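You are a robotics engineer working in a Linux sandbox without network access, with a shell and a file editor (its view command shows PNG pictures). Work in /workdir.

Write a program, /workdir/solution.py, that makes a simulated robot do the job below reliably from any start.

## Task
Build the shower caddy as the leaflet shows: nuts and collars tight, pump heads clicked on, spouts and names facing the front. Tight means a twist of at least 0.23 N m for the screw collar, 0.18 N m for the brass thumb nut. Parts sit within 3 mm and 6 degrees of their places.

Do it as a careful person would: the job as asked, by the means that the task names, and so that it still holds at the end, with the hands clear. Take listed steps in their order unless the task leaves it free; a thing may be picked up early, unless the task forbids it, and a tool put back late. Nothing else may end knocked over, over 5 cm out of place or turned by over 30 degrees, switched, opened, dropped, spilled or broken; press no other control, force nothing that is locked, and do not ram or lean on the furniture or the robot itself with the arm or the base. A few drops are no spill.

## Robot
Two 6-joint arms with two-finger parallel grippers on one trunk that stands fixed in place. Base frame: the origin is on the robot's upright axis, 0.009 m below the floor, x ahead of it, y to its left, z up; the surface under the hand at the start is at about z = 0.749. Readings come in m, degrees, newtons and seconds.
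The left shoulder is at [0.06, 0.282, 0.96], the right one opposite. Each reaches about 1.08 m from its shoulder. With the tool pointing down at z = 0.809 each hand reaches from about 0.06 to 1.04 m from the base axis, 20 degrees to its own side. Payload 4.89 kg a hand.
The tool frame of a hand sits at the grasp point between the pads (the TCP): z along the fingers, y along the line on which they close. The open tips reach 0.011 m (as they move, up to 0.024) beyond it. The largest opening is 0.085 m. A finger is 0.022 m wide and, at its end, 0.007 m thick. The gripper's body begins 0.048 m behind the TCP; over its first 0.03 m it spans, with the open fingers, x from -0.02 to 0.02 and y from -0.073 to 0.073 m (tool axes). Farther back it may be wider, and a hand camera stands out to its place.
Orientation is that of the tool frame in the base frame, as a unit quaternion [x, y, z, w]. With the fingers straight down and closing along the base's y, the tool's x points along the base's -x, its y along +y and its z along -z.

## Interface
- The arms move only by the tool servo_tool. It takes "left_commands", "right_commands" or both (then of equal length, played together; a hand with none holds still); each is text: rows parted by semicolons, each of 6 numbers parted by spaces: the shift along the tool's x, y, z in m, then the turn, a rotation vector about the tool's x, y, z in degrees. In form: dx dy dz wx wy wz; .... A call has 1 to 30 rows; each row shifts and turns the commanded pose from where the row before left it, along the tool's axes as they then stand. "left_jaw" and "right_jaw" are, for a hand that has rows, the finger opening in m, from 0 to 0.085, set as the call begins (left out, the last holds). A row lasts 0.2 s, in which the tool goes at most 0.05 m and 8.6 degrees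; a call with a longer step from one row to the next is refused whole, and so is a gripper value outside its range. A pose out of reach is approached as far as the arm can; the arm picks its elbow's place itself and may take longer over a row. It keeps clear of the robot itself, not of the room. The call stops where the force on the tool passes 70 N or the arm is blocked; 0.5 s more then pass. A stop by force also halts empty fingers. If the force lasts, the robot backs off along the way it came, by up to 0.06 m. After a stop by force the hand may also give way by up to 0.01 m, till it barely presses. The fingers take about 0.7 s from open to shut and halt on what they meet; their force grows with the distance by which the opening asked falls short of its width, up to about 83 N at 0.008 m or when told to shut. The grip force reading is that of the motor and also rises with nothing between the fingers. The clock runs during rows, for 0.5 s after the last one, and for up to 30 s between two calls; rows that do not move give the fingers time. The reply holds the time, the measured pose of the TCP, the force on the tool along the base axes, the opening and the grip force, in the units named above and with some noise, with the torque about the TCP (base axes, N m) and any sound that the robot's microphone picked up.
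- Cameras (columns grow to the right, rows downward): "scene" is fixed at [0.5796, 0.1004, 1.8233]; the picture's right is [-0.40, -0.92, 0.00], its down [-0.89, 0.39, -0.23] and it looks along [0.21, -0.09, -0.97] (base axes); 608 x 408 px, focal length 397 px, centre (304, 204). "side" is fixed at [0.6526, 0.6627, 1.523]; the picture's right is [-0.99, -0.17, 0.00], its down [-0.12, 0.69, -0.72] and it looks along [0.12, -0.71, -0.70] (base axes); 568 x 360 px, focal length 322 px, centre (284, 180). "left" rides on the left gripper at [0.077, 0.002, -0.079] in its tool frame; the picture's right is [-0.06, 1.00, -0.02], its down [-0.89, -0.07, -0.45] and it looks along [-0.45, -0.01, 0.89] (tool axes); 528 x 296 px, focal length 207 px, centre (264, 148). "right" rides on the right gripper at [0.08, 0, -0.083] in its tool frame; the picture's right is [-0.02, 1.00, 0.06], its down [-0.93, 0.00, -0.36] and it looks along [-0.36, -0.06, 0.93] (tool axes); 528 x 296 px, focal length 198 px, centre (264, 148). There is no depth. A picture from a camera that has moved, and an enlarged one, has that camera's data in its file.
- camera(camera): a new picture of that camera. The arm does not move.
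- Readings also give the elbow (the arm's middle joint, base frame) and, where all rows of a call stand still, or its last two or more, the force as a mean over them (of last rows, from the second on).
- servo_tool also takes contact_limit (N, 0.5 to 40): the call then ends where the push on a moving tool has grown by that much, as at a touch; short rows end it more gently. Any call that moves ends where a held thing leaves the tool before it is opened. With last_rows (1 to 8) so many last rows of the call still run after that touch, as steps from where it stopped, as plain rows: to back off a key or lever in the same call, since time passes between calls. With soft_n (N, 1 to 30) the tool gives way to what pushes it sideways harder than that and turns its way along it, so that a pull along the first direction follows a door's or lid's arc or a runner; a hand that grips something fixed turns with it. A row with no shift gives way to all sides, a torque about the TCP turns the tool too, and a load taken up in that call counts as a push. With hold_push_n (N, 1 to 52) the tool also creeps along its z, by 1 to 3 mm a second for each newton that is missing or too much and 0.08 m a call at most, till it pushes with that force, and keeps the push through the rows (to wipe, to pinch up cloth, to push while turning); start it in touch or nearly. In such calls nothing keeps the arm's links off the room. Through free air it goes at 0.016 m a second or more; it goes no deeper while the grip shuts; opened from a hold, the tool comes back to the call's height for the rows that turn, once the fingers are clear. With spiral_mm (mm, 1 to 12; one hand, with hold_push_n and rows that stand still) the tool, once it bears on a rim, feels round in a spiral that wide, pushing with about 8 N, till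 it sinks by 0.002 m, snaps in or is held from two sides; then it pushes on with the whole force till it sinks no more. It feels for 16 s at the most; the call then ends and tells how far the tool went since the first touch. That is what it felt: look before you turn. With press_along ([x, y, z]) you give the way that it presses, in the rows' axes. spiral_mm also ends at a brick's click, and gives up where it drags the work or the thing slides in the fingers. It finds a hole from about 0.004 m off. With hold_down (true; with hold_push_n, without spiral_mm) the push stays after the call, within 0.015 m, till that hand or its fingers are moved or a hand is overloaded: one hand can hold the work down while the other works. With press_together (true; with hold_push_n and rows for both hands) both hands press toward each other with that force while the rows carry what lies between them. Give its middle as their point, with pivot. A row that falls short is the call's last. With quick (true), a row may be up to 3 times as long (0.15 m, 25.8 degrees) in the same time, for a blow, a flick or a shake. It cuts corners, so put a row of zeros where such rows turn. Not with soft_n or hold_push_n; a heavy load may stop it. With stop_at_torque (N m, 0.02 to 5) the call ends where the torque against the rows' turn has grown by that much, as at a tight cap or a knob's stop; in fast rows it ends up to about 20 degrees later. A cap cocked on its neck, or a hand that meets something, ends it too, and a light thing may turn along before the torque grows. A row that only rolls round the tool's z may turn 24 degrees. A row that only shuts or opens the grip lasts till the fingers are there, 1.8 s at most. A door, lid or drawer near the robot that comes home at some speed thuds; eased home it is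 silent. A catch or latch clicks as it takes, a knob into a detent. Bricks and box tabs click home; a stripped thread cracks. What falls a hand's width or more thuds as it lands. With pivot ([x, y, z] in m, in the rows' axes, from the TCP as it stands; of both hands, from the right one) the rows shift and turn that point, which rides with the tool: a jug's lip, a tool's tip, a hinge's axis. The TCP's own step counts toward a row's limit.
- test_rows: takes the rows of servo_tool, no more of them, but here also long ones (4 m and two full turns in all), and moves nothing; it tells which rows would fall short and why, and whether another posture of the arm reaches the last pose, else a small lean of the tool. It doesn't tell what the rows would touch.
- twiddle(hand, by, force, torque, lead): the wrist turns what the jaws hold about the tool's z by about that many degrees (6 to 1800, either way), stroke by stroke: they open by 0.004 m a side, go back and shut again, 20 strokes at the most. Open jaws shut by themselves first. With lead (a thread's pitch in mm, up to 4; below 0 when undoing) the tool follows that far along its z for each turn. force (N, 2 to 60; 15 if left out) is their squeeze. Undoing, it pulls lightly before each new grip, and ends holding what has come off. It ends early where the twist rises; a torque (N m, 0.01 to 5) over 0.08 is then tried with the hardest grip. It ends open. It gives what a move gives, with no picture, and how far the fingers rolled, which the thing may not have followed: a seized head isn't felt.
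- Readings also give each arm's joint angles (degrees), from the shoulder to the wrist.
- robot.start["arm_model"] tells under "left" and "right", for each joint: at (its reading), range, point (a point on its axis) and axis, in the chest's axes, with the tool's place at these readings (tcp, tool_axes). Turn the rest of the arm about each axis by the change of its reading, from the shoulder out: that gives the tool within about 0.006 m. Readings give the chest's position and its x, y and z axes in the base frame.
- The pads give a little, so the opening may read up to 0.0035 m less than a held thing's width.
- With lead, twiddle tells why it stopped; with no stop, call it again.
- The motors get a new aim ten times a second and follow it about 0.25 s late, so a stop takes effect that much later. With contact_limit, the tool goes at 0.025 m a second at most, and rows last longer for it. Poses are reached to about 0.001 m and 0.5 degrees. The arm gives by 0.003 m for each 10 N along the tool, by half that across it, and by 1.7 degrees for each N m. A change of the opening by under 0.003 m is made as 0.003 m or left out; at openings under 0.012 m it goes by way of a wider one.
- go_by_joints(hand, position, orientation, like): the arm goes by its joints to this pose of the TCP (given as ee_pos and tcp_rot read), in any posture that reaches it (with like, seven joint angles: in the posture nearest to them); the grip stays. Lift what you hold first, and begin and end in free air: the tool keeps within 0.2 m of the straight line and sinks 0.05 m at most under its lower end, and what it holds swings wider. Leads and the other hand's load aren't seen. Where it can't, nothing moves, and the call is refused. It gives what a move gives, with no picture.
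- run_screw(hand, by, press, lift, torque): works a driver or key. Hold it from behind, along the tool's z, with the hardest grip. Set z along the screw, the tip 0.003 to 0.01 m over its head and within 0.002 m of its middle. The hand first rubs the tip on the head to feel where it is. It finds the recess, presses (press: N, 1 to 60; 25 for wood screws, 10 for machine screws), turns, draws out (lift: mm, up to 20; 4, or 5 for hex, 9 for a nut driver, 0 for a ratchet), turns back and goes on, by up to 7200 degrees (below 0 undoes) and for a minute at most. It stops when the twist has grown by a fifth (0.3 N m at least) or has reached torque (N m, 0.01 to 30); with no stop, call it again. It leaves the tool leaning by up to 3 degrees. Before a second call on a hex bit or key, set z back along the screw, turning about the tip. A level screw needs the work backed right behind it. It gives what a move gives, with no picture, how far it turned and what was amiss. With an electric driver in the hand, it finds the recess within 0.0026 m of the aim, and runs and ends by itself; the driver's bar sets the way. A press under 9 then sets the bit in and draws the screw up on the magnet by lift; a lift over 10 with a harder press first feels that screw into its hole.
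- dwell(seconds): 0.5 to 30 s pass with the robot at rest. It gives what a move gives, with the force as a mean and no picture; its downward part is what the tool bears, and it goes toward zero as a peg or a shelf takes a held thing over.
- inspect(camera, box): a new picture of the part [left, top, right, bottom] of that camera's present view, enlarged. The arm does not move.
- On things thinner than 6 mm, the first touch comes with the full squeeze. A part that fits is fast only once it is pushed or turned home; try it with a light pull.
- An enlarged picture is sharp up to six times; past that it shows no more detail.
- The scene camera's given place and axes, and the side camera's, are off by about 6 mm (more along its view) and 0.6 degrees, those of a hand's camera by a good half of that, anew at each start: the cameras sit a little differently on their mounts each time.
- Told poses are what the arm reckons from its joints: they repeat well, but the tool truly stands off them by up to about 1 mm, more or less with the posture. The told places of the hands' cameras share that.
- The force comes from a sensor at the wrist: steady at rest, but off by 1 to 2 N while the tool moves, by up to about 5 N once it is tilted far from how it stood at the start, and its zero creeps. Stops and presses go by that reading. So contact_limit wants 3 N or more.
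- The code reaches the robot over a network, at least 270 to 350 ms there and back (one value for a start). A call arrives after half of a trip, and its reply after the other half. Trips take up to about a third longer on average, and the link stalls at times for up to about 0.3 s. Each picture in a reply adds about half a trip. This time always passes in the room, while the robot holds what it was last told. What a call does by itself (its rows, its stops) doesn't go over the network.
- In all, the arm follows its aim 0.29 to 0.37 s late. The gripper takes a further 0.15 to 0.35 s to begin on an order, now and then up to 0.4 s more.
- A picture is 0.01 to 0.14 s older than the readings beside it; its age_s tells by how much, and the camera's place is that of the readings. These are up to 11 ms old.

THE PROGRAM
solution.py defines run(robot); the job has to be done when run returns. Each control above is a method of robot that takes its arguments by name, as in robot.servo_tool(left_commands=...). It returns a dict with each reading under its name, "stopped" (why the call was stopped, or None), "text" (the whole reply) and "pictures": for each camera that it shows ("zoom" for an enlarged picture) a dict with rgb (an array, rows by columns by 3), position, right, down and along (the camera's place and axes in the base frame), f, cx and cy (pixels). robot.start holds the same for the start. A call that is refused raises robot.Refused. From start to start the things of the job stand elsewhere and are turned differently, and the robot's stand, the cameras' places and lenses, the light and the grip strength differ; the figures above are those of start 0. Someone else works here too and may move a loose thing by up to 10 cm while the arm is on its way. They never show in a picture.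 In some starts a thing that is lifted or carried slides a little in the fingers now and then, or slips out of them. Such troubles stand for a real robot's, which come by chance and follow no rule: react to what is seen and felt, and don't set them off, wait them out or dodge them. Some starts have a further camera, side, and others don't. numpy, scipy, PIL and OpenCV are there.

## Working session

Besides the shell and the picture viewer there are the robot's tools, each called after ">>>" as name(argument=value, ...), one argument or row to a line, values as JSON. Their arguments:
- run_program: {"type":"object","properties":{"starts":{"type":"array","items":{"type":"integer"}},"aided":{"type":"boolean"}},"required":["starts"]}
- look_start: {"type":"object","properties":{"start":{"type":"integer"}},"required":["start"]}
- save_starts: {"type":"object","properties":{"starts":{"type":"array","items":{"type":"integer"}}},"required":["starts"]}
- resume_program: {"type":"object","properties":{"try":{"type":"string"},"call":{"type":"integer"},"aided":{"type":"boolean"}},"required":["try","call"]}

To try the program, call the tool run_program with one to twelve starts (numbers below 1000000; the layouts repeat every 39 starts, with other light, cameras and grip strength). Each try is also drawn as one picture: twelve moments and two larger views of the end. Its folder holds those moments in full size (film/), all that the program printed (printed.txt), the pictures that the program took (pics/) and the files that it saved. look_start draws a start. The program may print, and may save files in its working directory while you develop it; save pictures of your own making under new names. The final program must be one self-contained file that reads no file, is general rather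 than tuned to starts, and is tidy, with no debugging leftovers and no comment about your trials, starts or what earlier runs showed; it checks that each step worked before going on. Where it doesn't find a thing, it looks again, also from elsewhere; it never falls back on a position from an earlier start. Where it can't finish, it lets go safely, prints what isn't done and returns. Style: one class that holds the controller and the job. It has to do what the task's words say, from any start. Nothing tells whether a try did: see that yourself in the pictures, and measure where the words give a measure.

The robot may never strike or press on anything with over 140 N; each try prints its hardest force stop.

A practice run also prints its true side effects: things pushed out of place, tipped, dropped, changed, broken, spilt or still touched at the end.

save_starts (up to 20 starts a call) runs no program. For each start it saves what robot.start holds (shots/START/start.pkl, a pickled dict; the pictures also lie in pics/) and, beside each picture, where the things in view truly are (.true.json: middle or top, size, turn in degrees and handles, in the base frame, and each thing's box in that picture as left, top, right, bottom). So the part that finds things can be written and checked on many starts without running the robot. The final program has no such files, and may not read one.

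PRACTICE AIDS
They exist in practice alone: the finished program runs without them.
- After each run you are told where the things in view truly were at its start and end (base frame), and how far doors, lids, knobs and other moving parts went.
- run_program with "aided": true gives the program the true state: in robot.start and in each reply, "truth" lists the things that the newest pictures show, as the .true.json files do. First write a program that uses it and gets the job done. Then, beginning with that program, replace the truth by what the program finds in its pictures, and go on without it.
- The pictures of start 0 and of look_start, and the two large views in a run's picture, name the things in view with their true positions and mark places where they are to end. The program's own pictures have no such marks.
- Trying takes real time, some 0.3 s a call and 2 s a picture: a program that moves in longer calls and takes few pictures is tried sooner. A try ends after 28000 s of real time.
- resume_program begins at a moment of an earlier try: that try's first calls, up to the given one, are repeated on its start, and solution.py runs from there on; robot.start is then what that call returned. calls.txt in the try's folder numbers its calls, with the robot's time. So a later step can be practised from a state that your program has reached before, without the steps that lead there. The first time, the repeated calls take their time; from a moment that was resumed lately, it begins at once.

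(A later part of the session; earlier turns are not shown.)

```bash
cd /workdir; grep -n "def \|^class " src/*.py
```

```text
src/a_geometry.py:21:def frame(shift=(0, 0, 0), turn=(0, 0, 0)):
src/a_geometry.py:32:def about(axis, angle):
src/a_geometry.py:36:def moved(pose, shift=(0, 0, 0), turn=(0, 0, 0), pivot=None):
src/a_geometry.py:42:def apply(pose, points):
src/a_geometry.py:49:def turn_between(a, b):
src/a_geometry.py:54:def heading(pose):
src/a_geometry.py:58:def lean(tool):
src/a_geometry.py:62:def wrap(angle):
src/a_geometry.py:66:def length(vectors):
src/a_geometry.py:70:def unit(vectors):
src/a_geometry.py:79:def turned(profile, x=0, y=0, a=0, b=0, sign=1):
src/a_geometry.py:87:def block(a, b, z0, z1, x=0, y=0, r=0, sign=1):
src/a_geometry.py:91:def hollow(a, b, z0, z1, x=0, y=0, r=0):
src/a_geometry.py:96:def bore(r, z0, z1, x=0):
src/a_geometry.py:100:def distance(shape, points):
src/a_geometry.py:112:def ring(x, y, a, b, z, r, corner=9):
src/a_geometry.py:120:def trace(line, step):
src/a_geometry.py:130:def hulls(shape):
src/a_geometry.py:136:def skin(shape, step):
src/a_geometry.py:145:def edges(shape, eye, step):
src/a_geometry.py:174:def hidden(shape, points, eye):
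src/a_geometry.py:194:def tip(opening):
src/a_geometry.py:199:def finger_shape(opening):
src/b_parts.py:34:def grip(point, closing, width, room, cost=0, flip=0, roll=0):
src/b_parts.py:43:def sideways(point, closing, width, room, roll=0):
src/b_parts.py:48:def kind(colour, sides, grips=(), force=60, entry=0, seated=5, play=0.55, doubt=(1.5, 1.5, 0), push=4, stands=(0,),
src/b_parts.py:100:def leaflet(colours):
src/b_parts.py:103:    def step(name, place, host, colour=None, sink=0, pitch=0, torque=0):
src/c_vision.py:5:def camera_pose(picture):
src/c_vision.py:10:def new_view(camera, picture):
src/c_vision.py:24:def perceived(light):
src/c_vision.py:28:def shade(view, colour):
src/c_vision.py:49:def commonest(tones, guess):
src/c_vision.py:56:def heeding(view, heed):
src/c_vision.py:63:def focused(view, thing, pose):
src/c_vision.py:71:def project(view, points, pose=None):
src/c_vision.py:77:def sight(view, pixel, through, normal=Z):
src/c_vision.py:83:def pixel_size(view, point):
src/c_vision.py:87:def within(view, pixels, margin=2):
src/c_vision.py:91:def sample(image, pixels, mode=cv2.INTER_LINEAR):
src/c_vision.py:97:def fill(canvas, outlines, value):
src/c_vision.py:105:def seen_edges(view, shape, pose, others=(), spacing=4):
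src/c_vision.py:117:def edge_pixels(view, found, pose, camera=None):
src/c_vision.py:124:def doubled(normals):
src/c_vision.py:128:def support(view, found, poses):
src/c_vision.py:136:def nearest_edges(view, pixels, normals, spread):
src/c_vision.py:154:def adjust(sightings, place, sigmas, spreads):
src/c_vision.py:162:    def pixels_at(values):
src/c_vision.py:186:def silhouette(view, thing, pose):
src/c_vision.py:190:def sweep(view, thing, poses, reach, normal=Z, others=()):
src/c_vision.py:222:def refine(views, thing, pose, sigmas, axes=np.eye(3), pivot=None, others=()):
src/c_vision.py:232:        def place(x, start=pose, count=len(sightings)):
src/c_vision.py:241:def weakest(views, thing, pose, others):
src/c_vision.py:252:def coverage(view, thing, pose, others):
src/c_vision.py:265:def pad_edges(opening):
src/d_plan.py:11:def cells(points):
src/d_plan.py:16:def ground_plan(corners):
src/d_plan.py:20:def widened(chart, margin):
src/d_plan.py:25:def narrowed(mask, margin):
src/d_plan.py:29:def relief(floor, things):
src/d_plan.py:41:def underside(shape):
src/d_plan.py:48:def headroom(chart, points):
src/d_plan.py:53:def posture(hand, tools):
src/d_plan.py:69:def grasps(thing, scale):
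src/d_plan.py:92:def strain(hand, tools, opening, charts, lift):
src/d_plan.py:107:def such(ways, test):
src/d_plan.py:112:def pair(picks, places):
src/d_plan.py:119:def glide(hand, start, goal, shares):
src/d_plan.py:131:def straight(start, goal, step=40.0, turn=7.5):
src/d_plan.py:139:def eased(start, goal):
src/d_plan.py:149:def steps_along(poses):
src/d_plan.py:153:def station(hand, point, turn, tilt):
src/d_plan.py:158:def reachable(hand, tools):
src/d_plan.py:164:def route(hand, start, goal, room, via=()):
src/e_look.py:5:class CaddyBuilder:
src/e_look.py:15:    def __init__(self, robot):
src/e_look.py:36:    def note(self, reply):
src/e_look.py:42:    def tool(self, hand):
src/e_look.py:45:    def gap(self, hand):
src/e_look.py:48:    def force(self, hand):
src/e_look.py:51:    def twist(self, hand):
src/e_look.py:54:    def enlarge(self, camera, box):
src/e_look.py:57:    def develop(self, camera, picture):
src/e_look.py:78:    def overview(self, camera):
src/e_look.py:85:    def close_up(self, hand, points, margin):
src/e_look.py:99:    def survey(self):
src/e_look.py:110:    def new_thing(self, name, colour=None):
src/e_look.py:119:    def resting(self, thing, astray=False):
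src/e_look.py:127:    def others(self, *but):
src/e_look.py:130:    def explained(self, view, colour):
src/e_look.py:138:    def unexplained(self, view, colour):
src/e_look.py:155:    def table_top(self):
src/e_look.py:158:    def blobs(self, view, thing):
src/e_look.py:170:    def match(self, view, thing, rest, pixel, reach):
src/e_look.py:177:    def settle(self, views, thing, pose, reach=6, swing=4, depth=0.25, others=()):
src/e_look.py:186:    def lift(self, view, views, thing, pose):
src/e_look.py:198:    def borne(self, thing, poses):
src/e_look.py:203:    def sightings(self, view, views, things, hints):
src/e_look.py:220:    def plausible(self, views, thing, pose, share=0.3):
src/e_look.py:225:    def spot(self, views, wanted):
src/e_look.py:250:    def screens(self, thing, pose, near=170):
src/e_look.py:257:    def racked(self, thing, pose):
src/e_look.py:261:    def fit(self, views, thing, reach):
src/e_look.py:277:    def level(self, thing):
src/e_look.py:285:    def lose(self, thing, pose):
src/e_look.py:293:    def correct(self, thing, pose):
src/e_look.py:303:    def landmark(self):
src/e_look.py:307:    def find_caddy(self, views, pivot):
src/e_look.py:318:    def look_from(self, hand, poses, points, margin):
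src/e_look.py:326:    def peer_at(self, thing, pose, height, turns=(0, -60, 60)):
src/e_look.py:345:    def locate(self, hand, thing, reach):
src/e_look.py:352:    def visible(self, thing):
src/e_look.py:357:    def lettered(self, view, thing):
src/e_look.py:369:    def read_name(self, thing):
src/e_look.py:376:    def map_floor(self, views):
src/e_look.py:393:    def taken(self, thing, pose):
src/e_look.py:400:    def missing(self):
src/e_look.py:409:    def known(self, name, colour=None):
src/e_look.py:412:    def aim_at_fingers(self, hand, views):
src/e_look.py:426:    def gauge(self, views):
src/e_look.py:458:    def calibrate(self, views, things):
src/e_look.py:466:        def unpack(x):
src/e_look.py:472:        def place(x):
src/e_look.py:488:    def first_look(self):
src/e_look.py:508:    def review(self):
src/e_look.py:523:    def examine(self, thing, rough, wanted):
src/f_move.py:4:    def play(self, steps, jaw=None, **options):
src/f_move.py:25:    def lead(self, hand, poses, rest=0, **options):
src/f_move.py:29:    def steer(self, hand, goal, **options):
src/f_move.py:32:    def feel(self, hand, goal, force=5, step=2.0):
src/f_move.py:36:    def jaws(self, hand, opening):
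src/f_move.py:39:    def clearance(self, hand, opening, margin):
src/f_move.py:48:    def outlook(self, hand, tool, opening, thing, pose):
src/f_move.py:57:    def vantages(self, hand, home, opening, thing, pose):
src/f_move.py:75:    def detours(self, start, goal):
src/f_move.py:84:    def path(self, hand, goal, opening):
src/f_move.py:88:        def room(tools):
src/f_move.py:100:    def travel(self, hand, goal, jaw=None):
src/f_move.py:107:    def lead_both(self, ways, jaw=None, **options):
src/f_move.py:110:    def station_both(self, *place):
src/f_move.py:113:    def let_go(self, hand, rise):
src/f_move.py:121:    def charts(self, *but, planned=()):
src/f_move.py:125:    def options(self, thing, pose, charts, slack):
src/f_move.py:140:    def picks(self, thing, *ignored):
src/f_move.py:149:    def off_table(self, tools, width):
src/f_move.py:155:    def clearings(self, thing, poses, near, planned=()):
src/f_move.py:166:    def stopover(self, thing, picks, places, planned=()):
src/f_move.py:187:    def hover(self, hand, home, opening, thing, reach):
src/f_move.py:193:    def reach_for(self, thing, plan):
src/f_move.py:197:    def poke(self, thing, hand, tool, depth):
src/f_move.py:203:    def drag_clear(self, thing):
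src/f_move.py:223:    def take(self, thing, plan):
src/f_move.py:243:    def missed(self, thing, reason):
src/f_move.py:248:    def carry(self, pose):
src/f_move.py:252:    def in_hand(self):
src/f_move.py:255:    def dropped(self):
src/f_move.py:261:    def check_grip(self, view):
src/f_move.py:282:    def put_down(self, pose):
src/f_move.py:300:    def line_up(self, step):
src/f_move.py:317:    def lower(self, hand, goal, kind):
src/f_move.py:331:    def seek(self, seat):
src/f_move.py:354:    def insert(self, step):
src/f_move.py:369:    def host(self, step):
src/f_move.py:375:    def seat(self, step):
src/f_move.py:382:    def confirm(self, hand, thing):
src/f_move.py:399:    def fast_pose(self, thing):
src/f_move.py:403:    def fasten(self, thing):
src/f_move.py:406:    def stroke_plan(self, thing):
src/f_move.py:421:    def swing(self, hand, axis, angle, pace, sink=0.0):
src/f_move.py:426:    def tighten(self, hand, axis, jaw, torque, angle):
src/f_move.py:440:    def screw(self, thing):
src/f_move.py:450:        def swung():
src/f_move.py:478:    def follow_caddy(self, hand, pivot):
src/f_move.py:485:    def press(self, hand):
src/f_move.py:501:    def click_on(self, thing):
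src/g_job.py:4:    def awkwardness(self, poses):
src/g_job.py:13:    def distance_from_caddy(self, poses, thing):
src/g_job.py:17:    def base_goals(self):
src/g_job.py:35:    def in_the_way(self, caddy):
src/g_job.py:41:    def base_plans(self, goal, charts):
src/g_job.py:51:    def base_move(self):
src/g_job.py:64:    def set_aside(self, thing, *planned):
src/g_job.py:71:    def haul(self, goal, plans, lift):
src/g_job.py:75:        def ways(poses):
src/g_job.py:100:    def turn_round(self, goal, plan):
src/g_job.py:115:    def bring_base(self):
src/g_job.py:133:    def part_for(self, step):
src/g_job.py:141:    def make_room(self, thing):
src/g_job.py:156:    def deliver(self, step):
src/g_job.py:181:    def install(self, step):
src/g_job.py:195:    def next_step(self):
src/g_job.py:201:    def persist(self, action, *arguments):
src/g_job.py:215:    def free_hands(self):
src/g_job.py:225:    def withdraw(self):
src/g_job.py:229:    def build(self):
src/g_job.py:239:def run(robot):
```

```bash
cd /workdir; cat src/f_move.py | sed -n 1,300p
```

```text
    # ------------------------------------------------------------ moving

    def play(self, steps, jaw=None, **options):
        """Sends each hand its steps, one for each row. Returns whether a stop that was asked for ended them."""
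        count = max(map(len, steps.values()))
        for first in range(0, count, 30):
            call = dict(options)
            for hand, each in steps.items():
                part = np.array([*each, *[STILL] * (count - len(each))][first:first + 30])
                rows = np.c_[part[:, :3, 3] / 1000, turn_between(STILL, part)]
                call[f"{hand}_commands"] = "; ".join(" ".join(f"{value:.6f}" for value in row) for row in rows)
                if jaw is not None:
                    call[f"{hand}_jaw"] = float(np.clip(jaw, 0, 85)) / 1000
            self.note(self.robot.servo_tool(**call))
            stopped = self.reading["stopped"]
            if self.held and "left the tool" in (stopped or ""):
                self.dropped()
            if stopped and not set(options) - {"quick"}:
                raise RuntimeError(stopped)
            if stopped:
                return True
        return False

    def lead(self, hand, poses, rest=0, **options):
        """Leads a hand through the poses and lets it rest for some rows."""
        return self.play({hand: steps_along([self.tool(hand), *poses]) + [STILL] * rest}, **options)

    def steer(self, hand, goal, **options):
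        self.lead(hand, eased(self.tool(hand), goal), **options)

    def feel(self, hand, goal, force=5, step=2.0):
        """Moves slowly to a pose. Returns whether a touch ended the move."""
        return self.lead(hand, straight(self.tool(hand), goal, step), contact_limit=force)

    def jaws(self, hand, opening):
        self.play({hand: [STILL]}, opening)

    def clearance(self, hand, opening, margin):
        """A function that tells how far the hand, with what it holds, could sink from each of some poses."""
        held = self.held if self.held and self.held.hand == hand else None
        chart = widened(relief(self.floor, self.others(held and held.thing)), margin)
        points = np.vstack([skin(finger_shape(opening), 8), HAND_SKIN]
                           + ([apply(held.offset, underside(held.thing.shape))] if held else []))
        return lambda tools: np.minimum(headroom(chart, apply(tools, points)),
                                        headroom(chart, posture(hand, tools).underside))

    def outlook(self, hand, tool, opening, thing, pose):
        """The length of the edges of a thing in a pose that a hand's camera would see from a tool pose."""
        size = np.array(self.lens[hand]["rgb"].shape[1::-1])
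        view = Record(pose=tool @ self.mount[hand], f=self.lens[hand]["f"], centre=size / 2, size=size)
        others = self.screens(thing, pose) + [(finger_shape(opening), tool)]
        others += [(self.held.thing.shape, tool @ self.held.offset)] if self.held else []
        spacing = thing.radius / 25 / pixel_size(view, apply(pose, Z * thing.corners[:, 2].max() / 2))
        return len(seen_edges(view, thing.shape, pose, others, spacing)) * thing.radius / 25

    def vantages(self, hand, home, opening, thing, pose):
        """Poses from which to look at a thing: the home pose last, after one beside it, or two if it shows little."""
        clearance, shares, choices = self.clearance(hand, opening, 8), np.linspace(0.15, 1, 12), []
        to_other_end = 60 * home[:3, 0] * (1, 1, 0) * (thing.name == "tray")
        for shift in (60, -60, 40, -40, 100, -100):
            way = moved(home, np.outer(shares, shift * home[:3, 1] + to_other_end))
            rise = max(np.max((4 - clearance(way)) / shares), 0)
            tool = moved(way[-1], rise * Z)
            arm = posture(hand, tool)
            if rise < 50 and arm.span < FULL_SPAN + 6 and abs(arm.spin) < FULL_SPIN + 2:
                choices.append(Record(tool=tool, side=shift > 0, seen=self.outlook(hand, tool, opening, thing, pose),
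                                      cost=rise + 0.7 * abs(abs(shift) - 60) + 0.01 * arm.span))
        at_home = self.outlook(hand, home, opening, thing, pose)
        most = max(1, at_home, *(choice.seen for choice in choices))
        choices.sort(key=lambda choice: choice.cost + 150 * max(0.6 - choice.seen / most, 0))
        second = [choice for choice in choices if choice.side != choices[0].side and choice.seen > 3 * at_home]
        return [choice.tool for choice in second[:1] + choices[:1]] + [home]

    def detours(self, start, goal):
        """Points to go by way of: none, or for a part, which is best carried low, some in front of the caddy."""
        if not self.held or self.held.thing is self.base:
            return [()]
        start, front = start[:3, 3], -self.base.pose[:3, 1]
        gate = goal[:3, 3] + 80 * front
        abreast = start + max((gate - start) @ front, 0) * front
        return [(), (gate,), *((abreast + share * (gate - abreast), gate) for share in (0, 0.3, 0.6))]

    def path(self, hand, goal, opening):
        """Poses that take a hand, and what it holds, past all that is in the way and down to the goal."""
        start, clearance = self.tool(hand), self.clearance(hand, opening, 12)

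        def room(tools):
            if self.held and self.held.hand == hand:
                return clearance(tools) - (30 if self.held.thing is self.base else 16)
            return np.minimum(clearance(tools) - 25, tools[:, 2, 3] - self.table - 170)

        way = min((route(hand, start, goal, room, via) for via in self.detours(start, goal)),
                  key=lambda way: way[:, 2, 3].max() + 0.3 * length(np.diff(way[:, :2, 3], axis=0)).sum())
        poses = eased(start, way[0])
        for a, b in zip(way, way[1:]):
            poses += straight(a, b, 48, 8.4)
        return poses + eased(way[-1], goal)

    def travel(self, hand, goal, jaw=None):
        """Takes a hand to a pose through free air, after the other hand has made way."""
        for other in HANDS:
            if other != hand and length((self.tool(other) - station(other, *self.PARK))[:3, 3]) > 30:
                self.lead(other, self.path(other, station(other, *self.PARK), self.gap(other)))
        self.lead(hand, self.path(hand, goal, max(jaw or 0, self.gap(hand))), jaw=jaw)

    def lead_both(self, ways, jaw=None, **options):
        return self.play({hand: steps_along([self.tool(hand), *ways[hand]]) for hand in HANDS}, jaw, **options)

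    def station_both(self, *place):
        self.lead_both({hand: self.path(hand, station(hand, *place), 85) for hand in HANDS}, 85)

    def let_go(self, hand, rise):
        """Opens the fingers a little and lifts the hand."""
        self.held = None
        self.jaws(hand, self.gap(hand) + self.RELEASE + 1)
        self.steer(hand, moved(self.tool(hand), rise * Z))

    # ------------------------------------------------------------ planning

    def charts(self, *but, planned=()):
        chart = relief(self.floor, [*self.others(*but), *planned])
        return {margin: widened(chart, margin) for margin in (2, 5, 10, 20)}

    def options(self, thing, pose, charts, slack):
        """For a thing in this pose: the cheapest grasp and its cost, by hand and family."""
        if thing.name not in self.grasps:
            self.grasps[thing.name] = grasps(thing, self.scale)
        best = {}
        for width in {grasp.width for grasp in self.grasps[thing.name]}:
            group = [grasp for grasp in self.grasps[thing.name] if grasp.width == width]
            tools = self.off_table(pose @ np.array([grasp.pose for grasp in group]), width)
            for hand in HANDS:
                costs = strain(hand, tools, width + slack, charts, max(thing.kind.entry + 20, 40))
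                for i in np.flatnonzero(np.isfinite(costs) & (abs(tools[:, 2, 1]) < 0.4)):
                    if costs[i] < best.get((hand, group[i].family), [np.inf])[0]:
                        best[hand, group[i].family] = (costs[i], group[i])
        return best

    def picks(self, thing, *ignored):
        """The ways to take a thing; where there is no other, with the fingers opened less than usual."""
        charts = self.charts(thing, *ignored)
        for thing.slack in (self.APPROACH, self.RELEASE - 2):
            found = self.options(thing, thing.pose, charts, thing.slack)
            if found:
                break
        return found

    def off_table(self, tools, width):
        """Tool poses raised as far as it takes for the pads to clear the table."""
        corners = np.array([(x, side * (width / 2 + 14), tip(width)) for x in (11, -11) for side in (1, -1)])
        lowest = apply(tools, corners)[..., 2].min(-1)
        return moved(tools, np.multiply.outer(np.clip(self.table + 0.8 - lowest, 0, 6), Z))

    def clearings(self, thing, poses, near, planned=()):
        """Each of these poses over the origin, shifted to the nearest point where the table has room for the thing."""
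        spots = np.mgrid[600:900:12, -600:601:12, :1].reshape(3, -1).T
        heights = relief(self.floor, [*self.others(thing), *planned]) - self.table
        low, tall, edge = (CELL * ndimage.distance_transform_edt(bare)
                           for bare in (heights < 1, heights < 60, heights > -1))
        lack = np.maximum(38 - np.min([low, tall - 45, 2.5 * edge], axis=0), 0)
        costs = [length(spots[:, :2] - near) + 30 * lack[cells(spots[:, None] + outline)].max(1)
                 for outline in apply(poses, skin(thing.shape, 16))]
        return list(moved(poses, spots[np.argmin(costs, axis=1)]))

    def stopover(self, thing, picks, places, planned=()):
        """A pose in which a thing can be put down to be taken anew, and the plan that gets it there."""
        poses = [thing.pose @ about(Z, 180)] if self.racked(thing, thing.pose) else []
        for rest in self.resting(thing, True):
            steady = apply(rest, thing.corners)[:, 2].min() < self.table + 1 and not 0.2 < abs(rest[2, 2]) < 0.99
            turns = np.arange(0, 360 / (thing.kind.sides if abs(rest[2, 2]) > 0.99 else 1), 30)
            for y in (0, thing.pose[1, 3]) if steady else ():
                poses += self.clearings(thing, about(Z, turns) @ rest, (700, y), planned)
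        charts = self.charts(thing, planned=planned)
        stops = [(pose, self.options(thing, pose, charts, self.APPROACH)) for pose in poses]
        for _ in range(3):
            legs = [(pose, pair(picks, there), pair(there, places)) for pose, there in stops]
            ways = [(first.cost + second.cost - 40 * self.racked(thing, pose) - 50 * pose[2, 2], pose, first)
                    for pose, first, second in legs if first and second]
            if ways:
                return min(ways, key=lambda way: way[0])[1:]
            places = {key: way for _, there in stops if pair(there, places) for key, way in there.items()}
        raise RuntimeError(f"no hand can bring the {thing.name} to its seat")

    # ------------------------------------------------------------ taking and placing

    def hover(self, hand, home, opening, thing, reach):
        """Brings the open hand to a pose over a thing and measures the thing on arriving."""
        poses = self.vantages(hand, reachable(hand, home), opening, thing, thing.pose)
        self.travel(hand, poses[0], opening)
        self.fit(self.look_from(hand, poses, self.visible(thing), reach + 3), thing, reach)

    def reach_for(self, thing, plan):
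        home = moved(thing.pose @ plan.pick.pose, np.clip(thing.radius, 40, 135) * Z)
        self.hover(plan.hand, home, plan.pick.width + thing.slack, thing, 14)

    def poke(self, thing, hand, tool, depth):
        """Feels down with the shut fingertips, as far as a depth under a tool pose given in the thing's frame."""
        self.hover(hand, moved(thing.pose @ tool, np.clip(thing.radius, 25, 80) * Z), 0, thing, 5)
        self.steer(hand, moved(thing.pose @ tool, 6 * Z))
        self.feel(hand, moved(thing.pose @ tool, -depth * Z), 4)

    def drag_clear(self, thing):
        """Hooks the fingertips into the tray, or the plate's middle hole, and draws it to where there is room."""
        charts, sole, top = self.charts(thing), underside(thing.shape[:1]), frame(thing.corners[:, 2].max() * Z)
        flat = frame((*thing.pose[:2, 3], self.table), heading(thing.pose) * Z)
        for reach, turn in itertools.product((25, 45, 70, 100), range(90, 450, 30)):
            shift = reach * (flat @ about(Z, turn))[:3, 0]
            way, goal = moved(thing.pose, np.outer(np.linspace(0.3, 1, 8), shift)), moved(flat, shift)
            if (headroom(charts[2], apply(way, sole)).min() < -4 or not self.table_top()[cells(apply(goal, sole))].all()
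                    or not self.options(thing, goal, charts, 2 * self.APPROACH)):
                continue
            plan = pair(*(such(self.options(POINT, moved(pose @ top, -5 * Z), charts, 0),
                               lambda grasp: 25 < abs(grasp.tilt) < 50) for pose in (thing.pose, way[-1])))
            if plan:
                self.poke(thing, plan.hand, top @ plan.pick.pose, 4.6)
                self.feel(plan.hand, moved(self.tool(plan.hand), shift + 6 * unit(shift)), 15, 5)
                self.steer(plan.hand, moved(self.tool(plan.hand), 40 * Z))
                thing.pose = goal
                return True
        return False

    def take(self, thing, plan):
        """Grips the thing that the hand hovers over."""
        hand, width, doubt = plan.hand, plan.pick.width, 2 * thing.astray
        goal = self.off_table(moved(thing.pose, -doubt * Z) @ plan.pick.pose, width)
        above = moved(goal, (self.tool(hand)[2, 3] - goal[2, 3]) * Z)
        self.lead(hand, straight(self.tool(hand), reachable(hand, above))
                  + eased(reachable(hand, above), moved(goal, 20 * Z)))
        if self.feel(hand, goal, 6, 4) and self.tool(hand)[2, 3] > goal[2, 3] + doubt + 2.5:
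            self.missed(thing, "the fingers met something beside it")
        asked = width - np.clip(thing.kind.force / self.strength + 0.5, 4, 12)
        self.jaws(hand, asked)
        if not -4.5 < self.gap(hand) - width < 2.5 or self.gap(hand) < 1.5:
            self.missed(thing, "it is not between the fingers")
        self.strength = self.reading[f"{hand}_gripper_force"] / np.clip(self.gap(hand) - asked, 3, 8)
        offset = inverse(self.tool(hand)) @ thing.pose
        nominal = inverse(plan.pick.pose)
        offset = moved(inverse(plan.place.pose), apply(offset - nominal, plan.pick.point) * (1, 0, 1))
        self.held = Record(thing=thing, hand=hand, offset=offset, point=plan.place.point, width=width,
                           origin=self.tool(hand) @ offset)

    def missed(self, thing, reason):
        if thing.astray:
            self.lose(thing, thing.pose)
        raise RuntimeError(f"the {thing.name} was not gripped: {reason}")

    def carry(self, pose):
        self.travel(self.held.hand, pose @ inverse(self.held.offset))
        self.held.thing.pose = self.in_hand()

    def in_hand(self):
        return self.tool(self.held.hand) @ self.held.offset

    def dropped(self):
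        thing = self.held.thing
        self.lose(thing, self.in_hand())
        self.held = None
        raise RuntimeError(f"the {thing.name} has slipped out of the fingers")

    def check_grip(self, view):
        """Measures how the held thing sits in the fingers."""
        held, thing, tool = self.held, self.held.thing, self.tool(self.held.hand)
        give = min(self.gap(held.hand) / held.width, 1) if thing.name == "bottle" else 1
        squash = tool @ np.diag([1, give, 1, 1]) @ inverse(tool)
        pose, closing = squash @ self.in_hand(), tool[:3, 1]
        axes = np.array([np.cross(closing, pose[:3, 2]), closing, pose[:3, 2]]).T
        pivot, screens = apply(pose, held.point), self.screens(thing, pose)
        clear, found = refine([view], thing, pose, (0.7, 0.4, 0.3, 0.2, 0.7, 1), axes, pivot, screens)
        edge_on = thing.name == "name" and abs(unit(pivot - view.pose[:3, 3]) @ pose[:3, 1]) < 0.35
        if clear < 0.7 and not edge_on:
            swung = moved(pose, turn=np.outer(np.arange(-12, 13, 2), closing), pivot=pivot)
            _, guess = sweep(view, thing, swung, 8, axes[:, 0], view.blockers + screens)
            better, slid = refine([view], thing, guess, (1, 1, 1, 0.3, 2, 3), axes, pivot, screens)
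            if better > max(clear + 0.1, 0.5) and length(apply(slid, held.point) - pivot) < 12:
                clear, found = better, slid
        if clear > 0.3:
            held.offset = inverse(squash @ tool) @ found
        elif self.gap(held.hand) < held.width - 3.5:
            self.dropped()

    def put_down(self, pose):
        """Stands the held thing on the table, or back in its rack."""
        hand, thing = self.held.hand, self.held.thing
        entry = thing.kind.entry * self.scale if pose[2, 3] > self.table + 3 and pose[2, 2] > 0.9 else 0
        self.carry(moved(pose, (entry + 10) * Z))
        view = self.close_up(hand, apply(self.in_hand(), thing.corners), 15)
        self.check_grip(view)
        if self.racked(thing, pose):
            _, pose = refine([view], self.new_thing("groove"), pose, (0.01, 1.5, 0.01, 0.01, 0.01, 1), pose[:3, :3],
                             others=[(thing.shape, self.in_hand()), *self.screens(thing, pose)[:-1]])
            if not self.seek(pose):
                return self.put_down(*self.clearings(thing, frame([self.table * Z], heading(pose) * Z), pose[:2, 3]))
        else:
            self.steer(hand, moved(pose, (entry + 4) * Z) @ inverse(self.held.offset))
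            self.feel(hand, moved(pose, -Z) @ inverse(self.held.offset), 3)
        thing.pose, thing.astray = pose, pose[2, 2] < 0.99
        self.let_go(hand, 40)

    def line_up(self, step):
```

```bash
cd /workdir; cat src/f_move.py | sed -n 300,520p; cat src/g_job.py
```

```text
    def line_up(self, step):
        """Carries the held thing over its seat and measures both there."""
        hand, thing, host = self.held.hand, self.held.thing, self.host(step)
        entry = thing.kind.entry * self.scale
        above = moved(self.seat(step), (entry + 10) * Z)
        poses = self.vantages(hand, above @ inverse(self.held.offset), self.gap(hand), host, host.pose)
        self.travel(hand, poses[0])
        mouth = apply(moved(above, -32 * Z), thing.corners * (1, 1, 0))
        views = self.look_from(hand, poses, np.vstack([mouth, apply(above, thing.corners)]), 14)
        self.check_grip(views[0])
        for view in views:
            view.blockers.append((thing.shape, view.tool @ self.held.offset))
        views = [view for view in views
                 if len(seen_edges(view, host.shape, host.pose, view.blockers + self.screens(host, host.pose))) > 60]
        if views:
            self.fit(views, host, 6)

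    def lower(self, hand, goal, kind):
        """Lowers the held thing until it is borne, not just rubbed. Returns whether it is in its seat then."""
        target, push = moved(goal, -Z), kind.push
        for _ in range(5):
            before = self.tool(hand)[2, 3]
            self.feel(hand, target, push, 2 if kind.entry < 50 else 4)
            above = self.tool(hand)[2, 3] - goal[2, 3]
            if above < kind.seated:
                return True
            if push > kind.push and before - self.tool(hand)[2, 3] < 1.5:
                break
            target, push = moved(self.tool(hand), -(above + 1) * Z), kind.push + 4
        return False

    def seek(self, seat):
        """Lowers the held thing into a seat. Where it catches, it is lifted and tried at the likeliest spot left.

        A spot is two shifts and the shift of the thing's ends by a turn, each in units of its play.
        """
        hand, thing, kind = self.held.hand, self.held.thing, self.held.thing.kind
        goal, turns, axes = seat @ inverse(self.held.offset), 2.4 * (kind.doubt[2] > 0), seat[:3, :3]
        units = kind.play * np.array([1, 1, np.degrees(1 / thing.corners[:, 0].max())])
        spots = np.moveaxis(np.mgrid[-4.8:5:0.4, -4.8:5:0.4, -turns:turns + 0.1:0.4], 0, -1)
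        chance = np.exp(-0.5 * length(spots / (kind.doubt + 1e-9)) ** 2)
        self.steer(hand, moved(goal, (kind.entry * self.scale + 3) * Z))
        aim, thing.pose = goal, seat
        for _ in range(10):
            if self.lower(hand, aim, kind):
                return True
            dx, dy, dz = (self.in_hand() - seat)[:3, 3] @ axes
            tried = (dx, dy, turn_between(goal, self.tool(hand))[2] * (turns > 0)) / units
            chance *= 1 - 0.9 * np.exp(-length(spots - tried) ** 4)
            dx, dy, turn = units * spots.reshape(-1, 3)[ndimage.gaussian_filter(chance, 1.3).argmax()]
            aim = moved(goal, axes @ (dx, dy, 0), turn * Z, seat[:3, 3])
            self.lead(hand, [moved(self.tool(hand), 2 * Z), moved(aim, (dz + 2) * Z)])
        return False

    def insert(self, step):
        """Sets the held thing into its seat, lets go and looks whether it is there."""
        hand, thing = self.held.hand, self.held.thing
        for _ in range(3):
            self.line_up(step)
            if self.seek(self.seat(step)):
                break
        else:
            raise RuntimeError(f"the {thing.name} does not go in")
        thing.pose, thing.seat, thing.astray = self.seat(step), step, False
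        if thing.name == "head" and self.press(hand):
            self.fasten(thing)
        self.let_go(hand, 40)
        self.confirm(hand, thing)

    def host(self, step):
        """The thing that guides a step's part into its seat."""
        place = apply(self.base.pose, self.scale * step.place)
        return min((thing for thing in self.known(step.host) if thing.seat or thing is self.base),
                   key=lambda thing: length(thing.pose[:2, 3] - place[:2]))

    def seat(self, step):
        """The pose in which a step's part is let go."""
        pose, host = self.base.pose @ frame(self.scale * step.place), self.host(step)
        if host is not self.base:
            pose[:3, 3] = apply(host.pose, self.scale * (step.place - host.seat.place))
        return pose

    def confirm(self, hand, thing):
        """Checks by sight that a thing sits where it is meant to; if not, it counts as loose again."""
        meant, step = thing.pose, thing.seat
        try:
            view = self.locate(hand, thing, 5)
            if thing.name == "name":
                thing.pose = self.lettered(view, thing)
            off = apply(thing.pose, thing.middle) - apply(meant, thing.middle)
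            turn = turn_between(meant, thing.pose) * (1, 1, thing.kind.sides < ROUND)
            if length(off * (1, 1, 0.6)) > 3 or length(turn) > 4.5:
                raise RuntimeError(f"the {thing.name} sits askew")
        except RuntimeError:
            thing.seat, thing.astray = (step, False) if thing.fast else (None, True)
            raise

    # ------------------------------------------------------------ screwing and pressing

    def fast_pose(self, thing):
        """Where a seated thing is once it is screwed or pressed home."""
        return moved(self.seat(thing.seat), -thing.seat.sink * self.scale * Z)

    def fasten(self, thing):
        thing.pose, thing.fast = self.fast_pose(thing), True

    def stroke_plan(self, thing):
        """The hand, and the tool poses 10 degrees apart, of the handiest clockwise stroke round a thing."""
        charts, turns, choices = self.charts(thing), about(Z, -10 * np.arange(72)), []
        for grasp in self.grasps[thing.name]:
            for hand in HANDS if grasp.closing == 0 and grasp.hold is thing.kind.grips[0] else ():
                tools = turns @ grasp.pose
                placed = self.fast_pose(thing) @ tools
                costs = strain(hand, placed, grasp.width + self.RELEASE, charts, 30)
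                runs, count = ndimage.label(np.isfinite(costs))
                choices += [(np.mean(costs[runs == run]) + grasp.cost + 900 / np.sum(runs == run), hand, grasp,
                             tools[runs == run][:31]) for run in range(1, count + 1) if np.sum(runs == run) > 3]
        if not choices:
            raise RuntimeError(f"no hand can turn the {thing.name}")
        return min(choices, key=lambda choice: choice[0])[1:]

    def swing(self, hand, axis, angle, pace, sink=0.0):
        """Poses that take a hand clockwise round an upright axis."""
        shares = np.linspace(0, 1, int(abs(angle) / pace) + 2)[:, None]
        return list(moved(self.tool(hand), -sink * shares * Z, -angle * shares * Z, axis)[1:])

    def tighten(self, hand, axis, jaw, torque, angle):
        """Grips anew and turns bit by bit, by the angle at most. Returns whether the twist has passed the torque."""
        self.play({hand: [STILL] * 3}, self.gap(hand) + self.RELEASE)
        slack, twists = self.twist(hand), [0.0]
        self.jaws(hand, jaw)
        for count in range(int(angle / 3)):
            self.lead(hand, self.swing(hand, axis, 3, 2))
            twists.append(self.twist(hand) - slack)
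            if min(twists[-2:]) > torque + 0.07 or (twists[-1] > torque + 0.22 and twists[-2] > 0.1):
                return True
            if count > 3 and max(twists) < 0.05:
                break
        return False

    def screw(self, thing):
        """Runs a nut or collar down its thread stroke by stroke and tightens it."""
        step = thing.seat
        hand, grasp, arc = self.stroke_plan(thing)
        opening, span, pitch = grasp.width + self.RELEASE, 10 * (len(arc) - 1), step.pitch / 360
        facing = heading(self.base.pose) * Z
        self.hover(hand, frame(thing.pose[:3, 3] + 30 * Z, facing) @ arc[0], opening, thing, 5)
        axis = thing.pose[:3, 3]
        first, depth = frame(axis, facing) @ arc[0], axis[2] - self.fast_pose(thing)[2, 3]

        def swung():
            return (heading(first @ inverse(self.tool(hand))) + 20) % 360 - 20

        sunk, squeeze, firmness, tight = 0.0, np.clip(25 / self.strength, 3.5, 8), 26, False
        self.steer(hand, moved(first, 12 * Z))
        self.feel(hand, first, 8, 4)
        for _ in range(int(1.7 * step.sink / pitch / span) + 3):
            stroke = moved(np.array(self.swing(hand, axis, span, 8.4 if grasp.tilt else 23, pitch * span)), -Z)
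            snug = self.lead(hand, [self.tool(hand)] * 2 + list(stroke), jaw=grasp.width - squeeze,
                             stop_at_torque=0.12 + 0.006 * abs(grasp.tilt))
            squeeze = np.clip(squeeze * firmness / max(self.reading[f"{hand}_gripper_force"], 10), 3, 9)
            if snug and span - swung() > 30:
                before = swung()
                tight = self.tighten(hand, axis, grasp.width - squeeze, step.torque, min(span - before, 45))
                firmness *= 1.3 if swung() - before > 25 else 1
            if tight or firmness > 60:
                break
            sunk = min(sunk + pitch * swung(), depth)
            back = [self.tool(hand)] * 2 + self.swing(hand, axis, -swung(), 14 if grasp.tilt else 25)
            self.lead(hand, back + [moved(first, -sunk * Z)], jaw=opening, quick=True)
        self.let_go(hand, 30)
        thing.pose = moved(thing.pose, -(depth if tight else sunk) * Z)
        self.locate(hand, thing, 5)
        self.follow_caddy(hand, axis)
        if not tight or thing.pose[2, 3] > self.fast_pose(thing)[2, 3] + 2.8:
            raise RuntimeError(f"the {thing.name} does not get tight")
        self.fasten(thing)

    def follow_caddy(self, hand, pivot):
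        """Looks from higher up whether the caddy has turned along."""
        landmark = self.landmark()
        above = frame(apply(landmark.pose, landmark.middle) * (1, 1, 0) + (0, 0, self.table + 260))
        self.travel(hand, reachable(hand, above @ about(Y, -10) @ DOWN))
        self.find_caddy([self.close_up(hand, self.visible(landmark), 40)], pivot)

    def press(self, hand):
        """Presses straight down until something snaps, then eases off. Returns whether it snapped."""
        start, rest, snapped = self.tool(hand), self.force(hand)[2], False
        for _ in range(14):
            load, drift = self.force(hand)[2] - rest, (self.tool(hand) - start)[:3, 3]
            if snapped or load > 57 or drift[2] < -20:
                break
            shift = -drift * (1, 1, 0) - np.clip(0.3 * (60 - load), 3.5, 9) * Z
            self.lead(hand, straight(self.tool(hand), moved(self.tool(hand), shift), 4))
            snapped = "snap" in self.reading["text"]
        for _ in range(6):
            load = self.force(hand)[2] - rest
            if load > 4:
                self.lead(hand, straight(self.tool(hand), moved(self.tool(hand), 0.42 * load * Z), 8))
        return snapped

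    def click_on(self, thing):
        """Presses a head that stands on its stem down with the shut fingertips."""
        top = thing.corners[:, 2].max() * Z
        ways = self.options(POINT, thing.pose @ frame(top - 20 * Z), self.charts(thing, *self.known("pump")), 0)
        plan = pair(ways, ways)
        if not plan:
            raise RuntimeError("no hand can press the head")
        self.poke(thing, plan.hand, frame(top) @ plan.pick.pose, 6)
        snapped = self.press(plan.hand)
        self.steer(plan.hand, moved(self.tool(plan.hand), 30 * Z))
        if not snapped:
            raise RuntimeError("the head does not click on")
        self.fasten(thing)
        self.confirm(plan.hand, thing)

    # ------------------------------------------------------------ bringing the base within reach

    def awkwardness(self, poses):
        """How hard it is to build on the base in each of these poses, or to turn it round first."""
        points = apply(poses, self.scale * np.array([(0, 0, 0), *((x, ROW, 0) for x in COLUMNS)]))[..., :2]
        left, right = (np.maximum(length(points - (60, 420 * side)) - 880, 0) for side in HANDS.values())
        askew = abs(wrap(heading(poses) + 90))
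        building = (0.4 * left + 0.6 * right)[..., 1:].mean(-1) + np.maximum(askew - 15, 0) / 2
        turning = 300 + 8 * np.maximum(np.minimum(left, right)[..., 0] - 16, 0)
        return np.where(askew > 45, turning, building)

    def distance_from_caddy(self, poses, thing):
        """How far a thing lies from the built caddy in each of these poses."""
        return distance(self.new_thing("caddy").shape, apply(inverse(poses) @ thing.pose, skin(thing.shape, 40))).min(-1)

    def base_goals(self):
        """Some poses that it is worth moving the base to, the best first."""
        base, movable = self.base, [thing for thing in self.things if thing.name in self.MOVABLE]
        headings = np.r_[-125:-54:7, heading(base.pose) + np.arange(-14, 15, 7)]
        x, y, turn = (grid.ravel() for grid in np.meshgrid(range(660, 1000, 8), range(-220, 261, 20), headings))
        goals = frame(np.c_[x, y, 0 * x + self.table], np.outer(turn, Z))
        chart, sole = self.charts(base, *movable)[20], underside(base.shape[:1])
        for points in (sole[::9], sole):
            borne = np.all(self.floor[cells(apply(goals, 0.7 * points))] > self.table - 1, axis=-1)
            goals = goals[borne & (headroom(chart, apply(goals, points)) > -1)]
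        lifted = headroom(self.floor, apply((goals + base.pose) / 2, sole)) < -1
        at_edge = self.floor[cells(apply(goals, 1.8 * sole))].min(-1) < self.table - 1
        effort = 0.1 * length((goals - base.pose)[:, :2, 3]) + 30 * lifted
        effort += 20 * sum(self.distance_from_caddy(goals, thing) < 20 for thing in movable)
        gains = self.awkwardness(base.pose) - self.awkwardness(goals) - effort
        goals = goals[gains > 12][np.argsort((30 * at_edge - gains)[gains > 12])]
        return goals[np.unique(np.geomspace(1, len(goals), 80).astype(int) - 1)] if len(goals) else []

    def in_the_way(self, caddy):
        """The parts that a planned caddy would cover or keep the hands from."""
        gaps = [(thing, self.distance_from_caddy(caddy.pose, thing)) for thing in self.others(self.base)]
        return [thing for thing, gap in gaps if gap < 15 or gap < 90 and thing.kind.grips and not self.options(
            thing, thing.pose, self.charts(self.base, thing, planned=[caddy]), self.APPROACH + 4)]

    def base_plans(self, goal, charts):
        """Plans that bring the base to a pose: for both hands at its posts or, to turn it round, for one at its middle."""
        picks, places = (self.options(self.base, pose, charts, self.APPROACH) for pose in (self.base.pose, goal))
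        middle, *posts = self.base.kind.grips
        if length(turn_between(self.base.pose, goal)) > 70:
            return [pair(such(picks, lambda grasp: grasp.hold is middle and abs(grasp.tilt) < 12), places)]
        posts.sort(key=lambda post: -apply(goal, post.point)[1])
        return [pair({key: pick for key, pick in picks.items() if key[0] == hand and pick[1].hold is post}, places)
                for hand, post in zip(HANDS, posts)]

    def base_move(self):
        """The best move of the base that can be made: where to, with what out of the way, how and how high."""
        caddy, charts = self.new_thing("caddy"), self.charts(self.base)
        for caddy.pose in self.base_goals():
            way = np.array(straight(self.base.pose, caddy.pose, 5, 2))
            hurdle = -headroom(charts[2], apply(way, underside(self.base.shape[:1]))).min()
            in_the_way = self.in_the_way(caddy)
            if all(thing.name in self.MOVABLE for thing in in_the_way):
                plans = self.base_plans(caddy.pose, charts)
                if all(plans) and (hurdle < 40 or len(plans) == 1):
                    return Record(caddy=caddy, in_the_way=in_the_way, plans=plans, lift=(hurdle + 25) * (hurdle > 2))
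        return None

    def set_aside(self, thing, *planned):
        picks = self.picks(thing)
        stop, plan = self.stopover(thing, picks, picks, planned)
        self.reach_for(thing, plan)
        self.take(thing, plan)
        self.put_down(stop)

    def haul(self, goal, plans, lift):
        """Slides or carries the base to a pose with a hand at each post."""
        base, holds, width = self.base, {plan.hand: plan.pick.pose for plan in plans}, plans[0].pick.width

        def ways(poses):
            return {hand: np.array(poses) @ holds[hand] for hand in HANDS}

        above = moved(base.pose, 55 * Z)
        self.lead_both({hand: self.path(hand, above @ holds[hand], 85) for hand in HANDS}, width + 2 * self.APPROACH)
        self.fit([self.close_up(hand, self.visible(base), 17) for hand in HANDS], base, 14)
        if self.lead_both(ways(straight(above, moved(base.pose, 52 * Z)) + straight(moved(base.pose, 52 * Z), base.pose, 4)),
                          contact_limit=8):
            raise RuntimeError("the fingers met something beside the posts")
        self.play({hand: [STILL] for hand in HANDS}, 0)
        if any(abs(self.gap(hand) - width + 1) > 3.5 for hand in HANDS):
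            raise RuntimeError("the posts are not between the fingers")
        holds = {hand: inverse(base.pose) @ self.tool(hand) for hand in HANDS}
        goal = moved(goal, (base.pose - goal)[2, 3] * Z)
        start, end = moved(base.pose, (lift + 2) * Z), moved(goal, (lift + 2) * Z)
        try:
            self.lead_both(ways(straight(base.pose, start, 6) + straight(start, end, 10, 2)))
        finally:
            heights = {hand: (self.tool(hand) - goal @ holds[hand])[2, 3] for hand in HANDS}
            self.lead_both({hand: straight(self.tool(hand), moved(self.tool(hand), -min(heights.values()) * Z), 4)
                            for hand in HANDS})
        base.pose = goal
        self.play({hand: [STILL] for hand in HANDS}, width + 2 * self.APPROACH)
        self.lead_both(ways(straight(goal, moved(goal, 55 * Z), 20)))

    def turn_round(self, goal, plan):
        """Lifts the base by its middle, turns it where nothing tall is near, and sets it down in a pose."""
        self.reach_for(self.base, plan)
        self.take(self.base, plan)
        tall = relief(self.floor, self.others(self.base)) > self.table + 45
        spots = frame(np.mgrid[-200:101:20, -100:101:20, :1].reshape(3, -1).T + goal[:3, 3])
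        room = np.minimum(CELL * ndimage.distance_transform_edt(~tall)[cells(spots[:, :3, 3])], self.base.radius + 20)
        spot = spots[np.argmax(room - 0.1 * length((spots - goal)[:, :3, 3]))]
        for pose in (spot @ about(Z, heading(self.base.pose)), spot @ about(Z, heading(goal)), goal):
            self.carry(moved(pose, 60 * Z))
        self.steer(plan.hand, moved(goal, 15 * Z) @ inverse(self.held.offset))
        self.feel(plan.hand, moved(goal, -10 * Z) @ inverse(self.held.offset), 25, 4)
        self.base.pose = goal
        self.let_go(plan.hand, 30)

    def bring_base(self):
        """Moves the base until it faces the robot and both hands can work on it."""
        for _ in range(7):
            move = self.base_move()
            if not move:
                return
            for thing in move.in_the_way:
                self.set_aside(thing, move.caddy)
            if move.in_the_way:
                continue
            if len(move.plans) == 1:
                self.turn_round(move.caddy.pose, *move.plans)
            else:
                self.haul(move.caddy.pose, move.plans, move.lift)
            self.follow_caddy(move.plans[0].hand, self.base.pose[:3, 3])

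    # ------------------------------------------------------------ the steps

    def part_for(self, step):
        """The loose part for a step; like parts go to their seats in their order from left to right."""
        loose = sorted((thing for thing in self.known(step.name, step.colour) if not thing.seat),
                       key=lambda thing: -thing.pose[1, 3])
        if not loose:
            raise RuntimeError(f"no {step.name} is to be seen")
        return loose

    def make_room(self, thing):
        """Sets aside a loose part that keeps the hands from a thing, or draws the thing clear."""
        loose = [other for other in self.others(thing) if other.name in self.MOVABLE and not other.seat]
        near = sorted(loose, key=lambda other: length((other.pose - thing.pose)[:2, 3]))[:4]
        for group in (group for count in (1, 2, 4) for group in itertools.combinations(near, count)):
            for other in group if self.picks(thing, *group) else ():
                if self.picks(other):
                    berth = self.new_thing("caddy")
                    berth.pose = frame((*apply(thing.pose, thing.middle)[:2], self.table))
                    return self.set_aside(other, berth)
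        if thing.name in ("tray", "plate") and self.drag_clear(thing):
            return self.review()
        self.lose(thing, thing.pose)
        raise RuntimeError(f"no hand can get at the {thing.name}")

    def deliver(self, step):
        """Takes a loose part to its seat, by way of the table where one grip will not do."""
        ways = []
        for rank, thing in enumerate(self.part_for(step)):
            picks, places = self.picks(thing), self.options(thing, self.seat(step), self.charts(thing), self.RELEASE)
            if thing.name in ("bottle", "head", "name"):
                places = such(places, lambda grasp: grasp.hold.width == thing.kind.grips[0].width)
            if thing.name == "name":
                places = such(places, lambda grasp: unit(apply(grasp.pose, CAMERA))[2] > 0.48) or places
            plan = pair(picks, places)
            cost = (plan.cost + 15 * rank if plan else 1000) - 1000 * thing.astray if picks else 2000
            ways.append((cost, thing, plan, picks, places))
        _, thing, plan, picks, places = min(ways, key=lambda way: way[0])
        if not picks:
            return self.make_room(thing)
        if thing.name == "name" and not thing.checked:
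            return self.read_name(thing)
        stop, plan = (None, plan) if plan else self.stopover(thing, picks, places)
        self.reach_for(thing, plan)
        self.take(thing, plan)
        if stop is None:
            self.insert(step)
        else:
            self.put_down(stop)

    def install(self, step):
        for _ in range(7):
            thing = next((thing for thing in self.things if thing.seat is step), None)
            if thing:
                break
            self.deliver(step)
        else:
            raise RuntimeError(f"the {step.name} does not get to its seat")
        if step.pitch and not thing.fast:
            self.screw(thing)
        elif step.sink and not thing.fast:
            self.click_on(thing)
        step.done = True

    def next_step(self):
        """Of the like steps that are due, the first whose part a hand can get at."""
        left = [step for step in self.steps if not step.done]
        return max((step for step in left if step.name == left[0].name), default=None, key=lambda step: any(
            not thing.seat and self.picks(thing) for thing in self.known(step.name, step.colour)))

    def persist(self, action, *arguments):
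        """Does something; after a mishap it frees the hands, looks again and tries anew. Returns whether it is done."""
        for attempt in range(self.TRIES):
            try:
                if attempt:
                    self.free_hands()
                if attempt and self.base:
                    self.review()
                action(*arguments)
                return True
            except (RuntimeError, self.robot.Refused) as mishap:
                print(f"Mishap: {mishap}")
        return False

    def free_hands(self):
        """Puts back what a hand still holds and lifts the hands clear."""
        if self.held and self.held.origin is not None:
            origin, self.held.origin = self.held.origin, None
            self.put_down(origin)
        self.held = None
        for hand in HANDS:
            if self.tool(hand)[2, 3] < self.table + 260:
                self.let_go(hand, 30)

    def withdraw(self):
        self.free_hands()
        self.station_both(*self.PARK)

    def build(self):
        if self.persist(self.first_look) and self.persist(self.bring_base):
            for step in iter(self.next_step, None):
                if not self.persist(self.install, step):
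                    break
        self.persist(self.withdraw)
        left = [" ".join(filter(None, (step.colour, step.name))) for step in self.steps if not step.done]
        print("Not done: " + ", ".join(left) if left else "The caddy is built.")


def run(robot):
    CaddyBuilder(robot).build()
```

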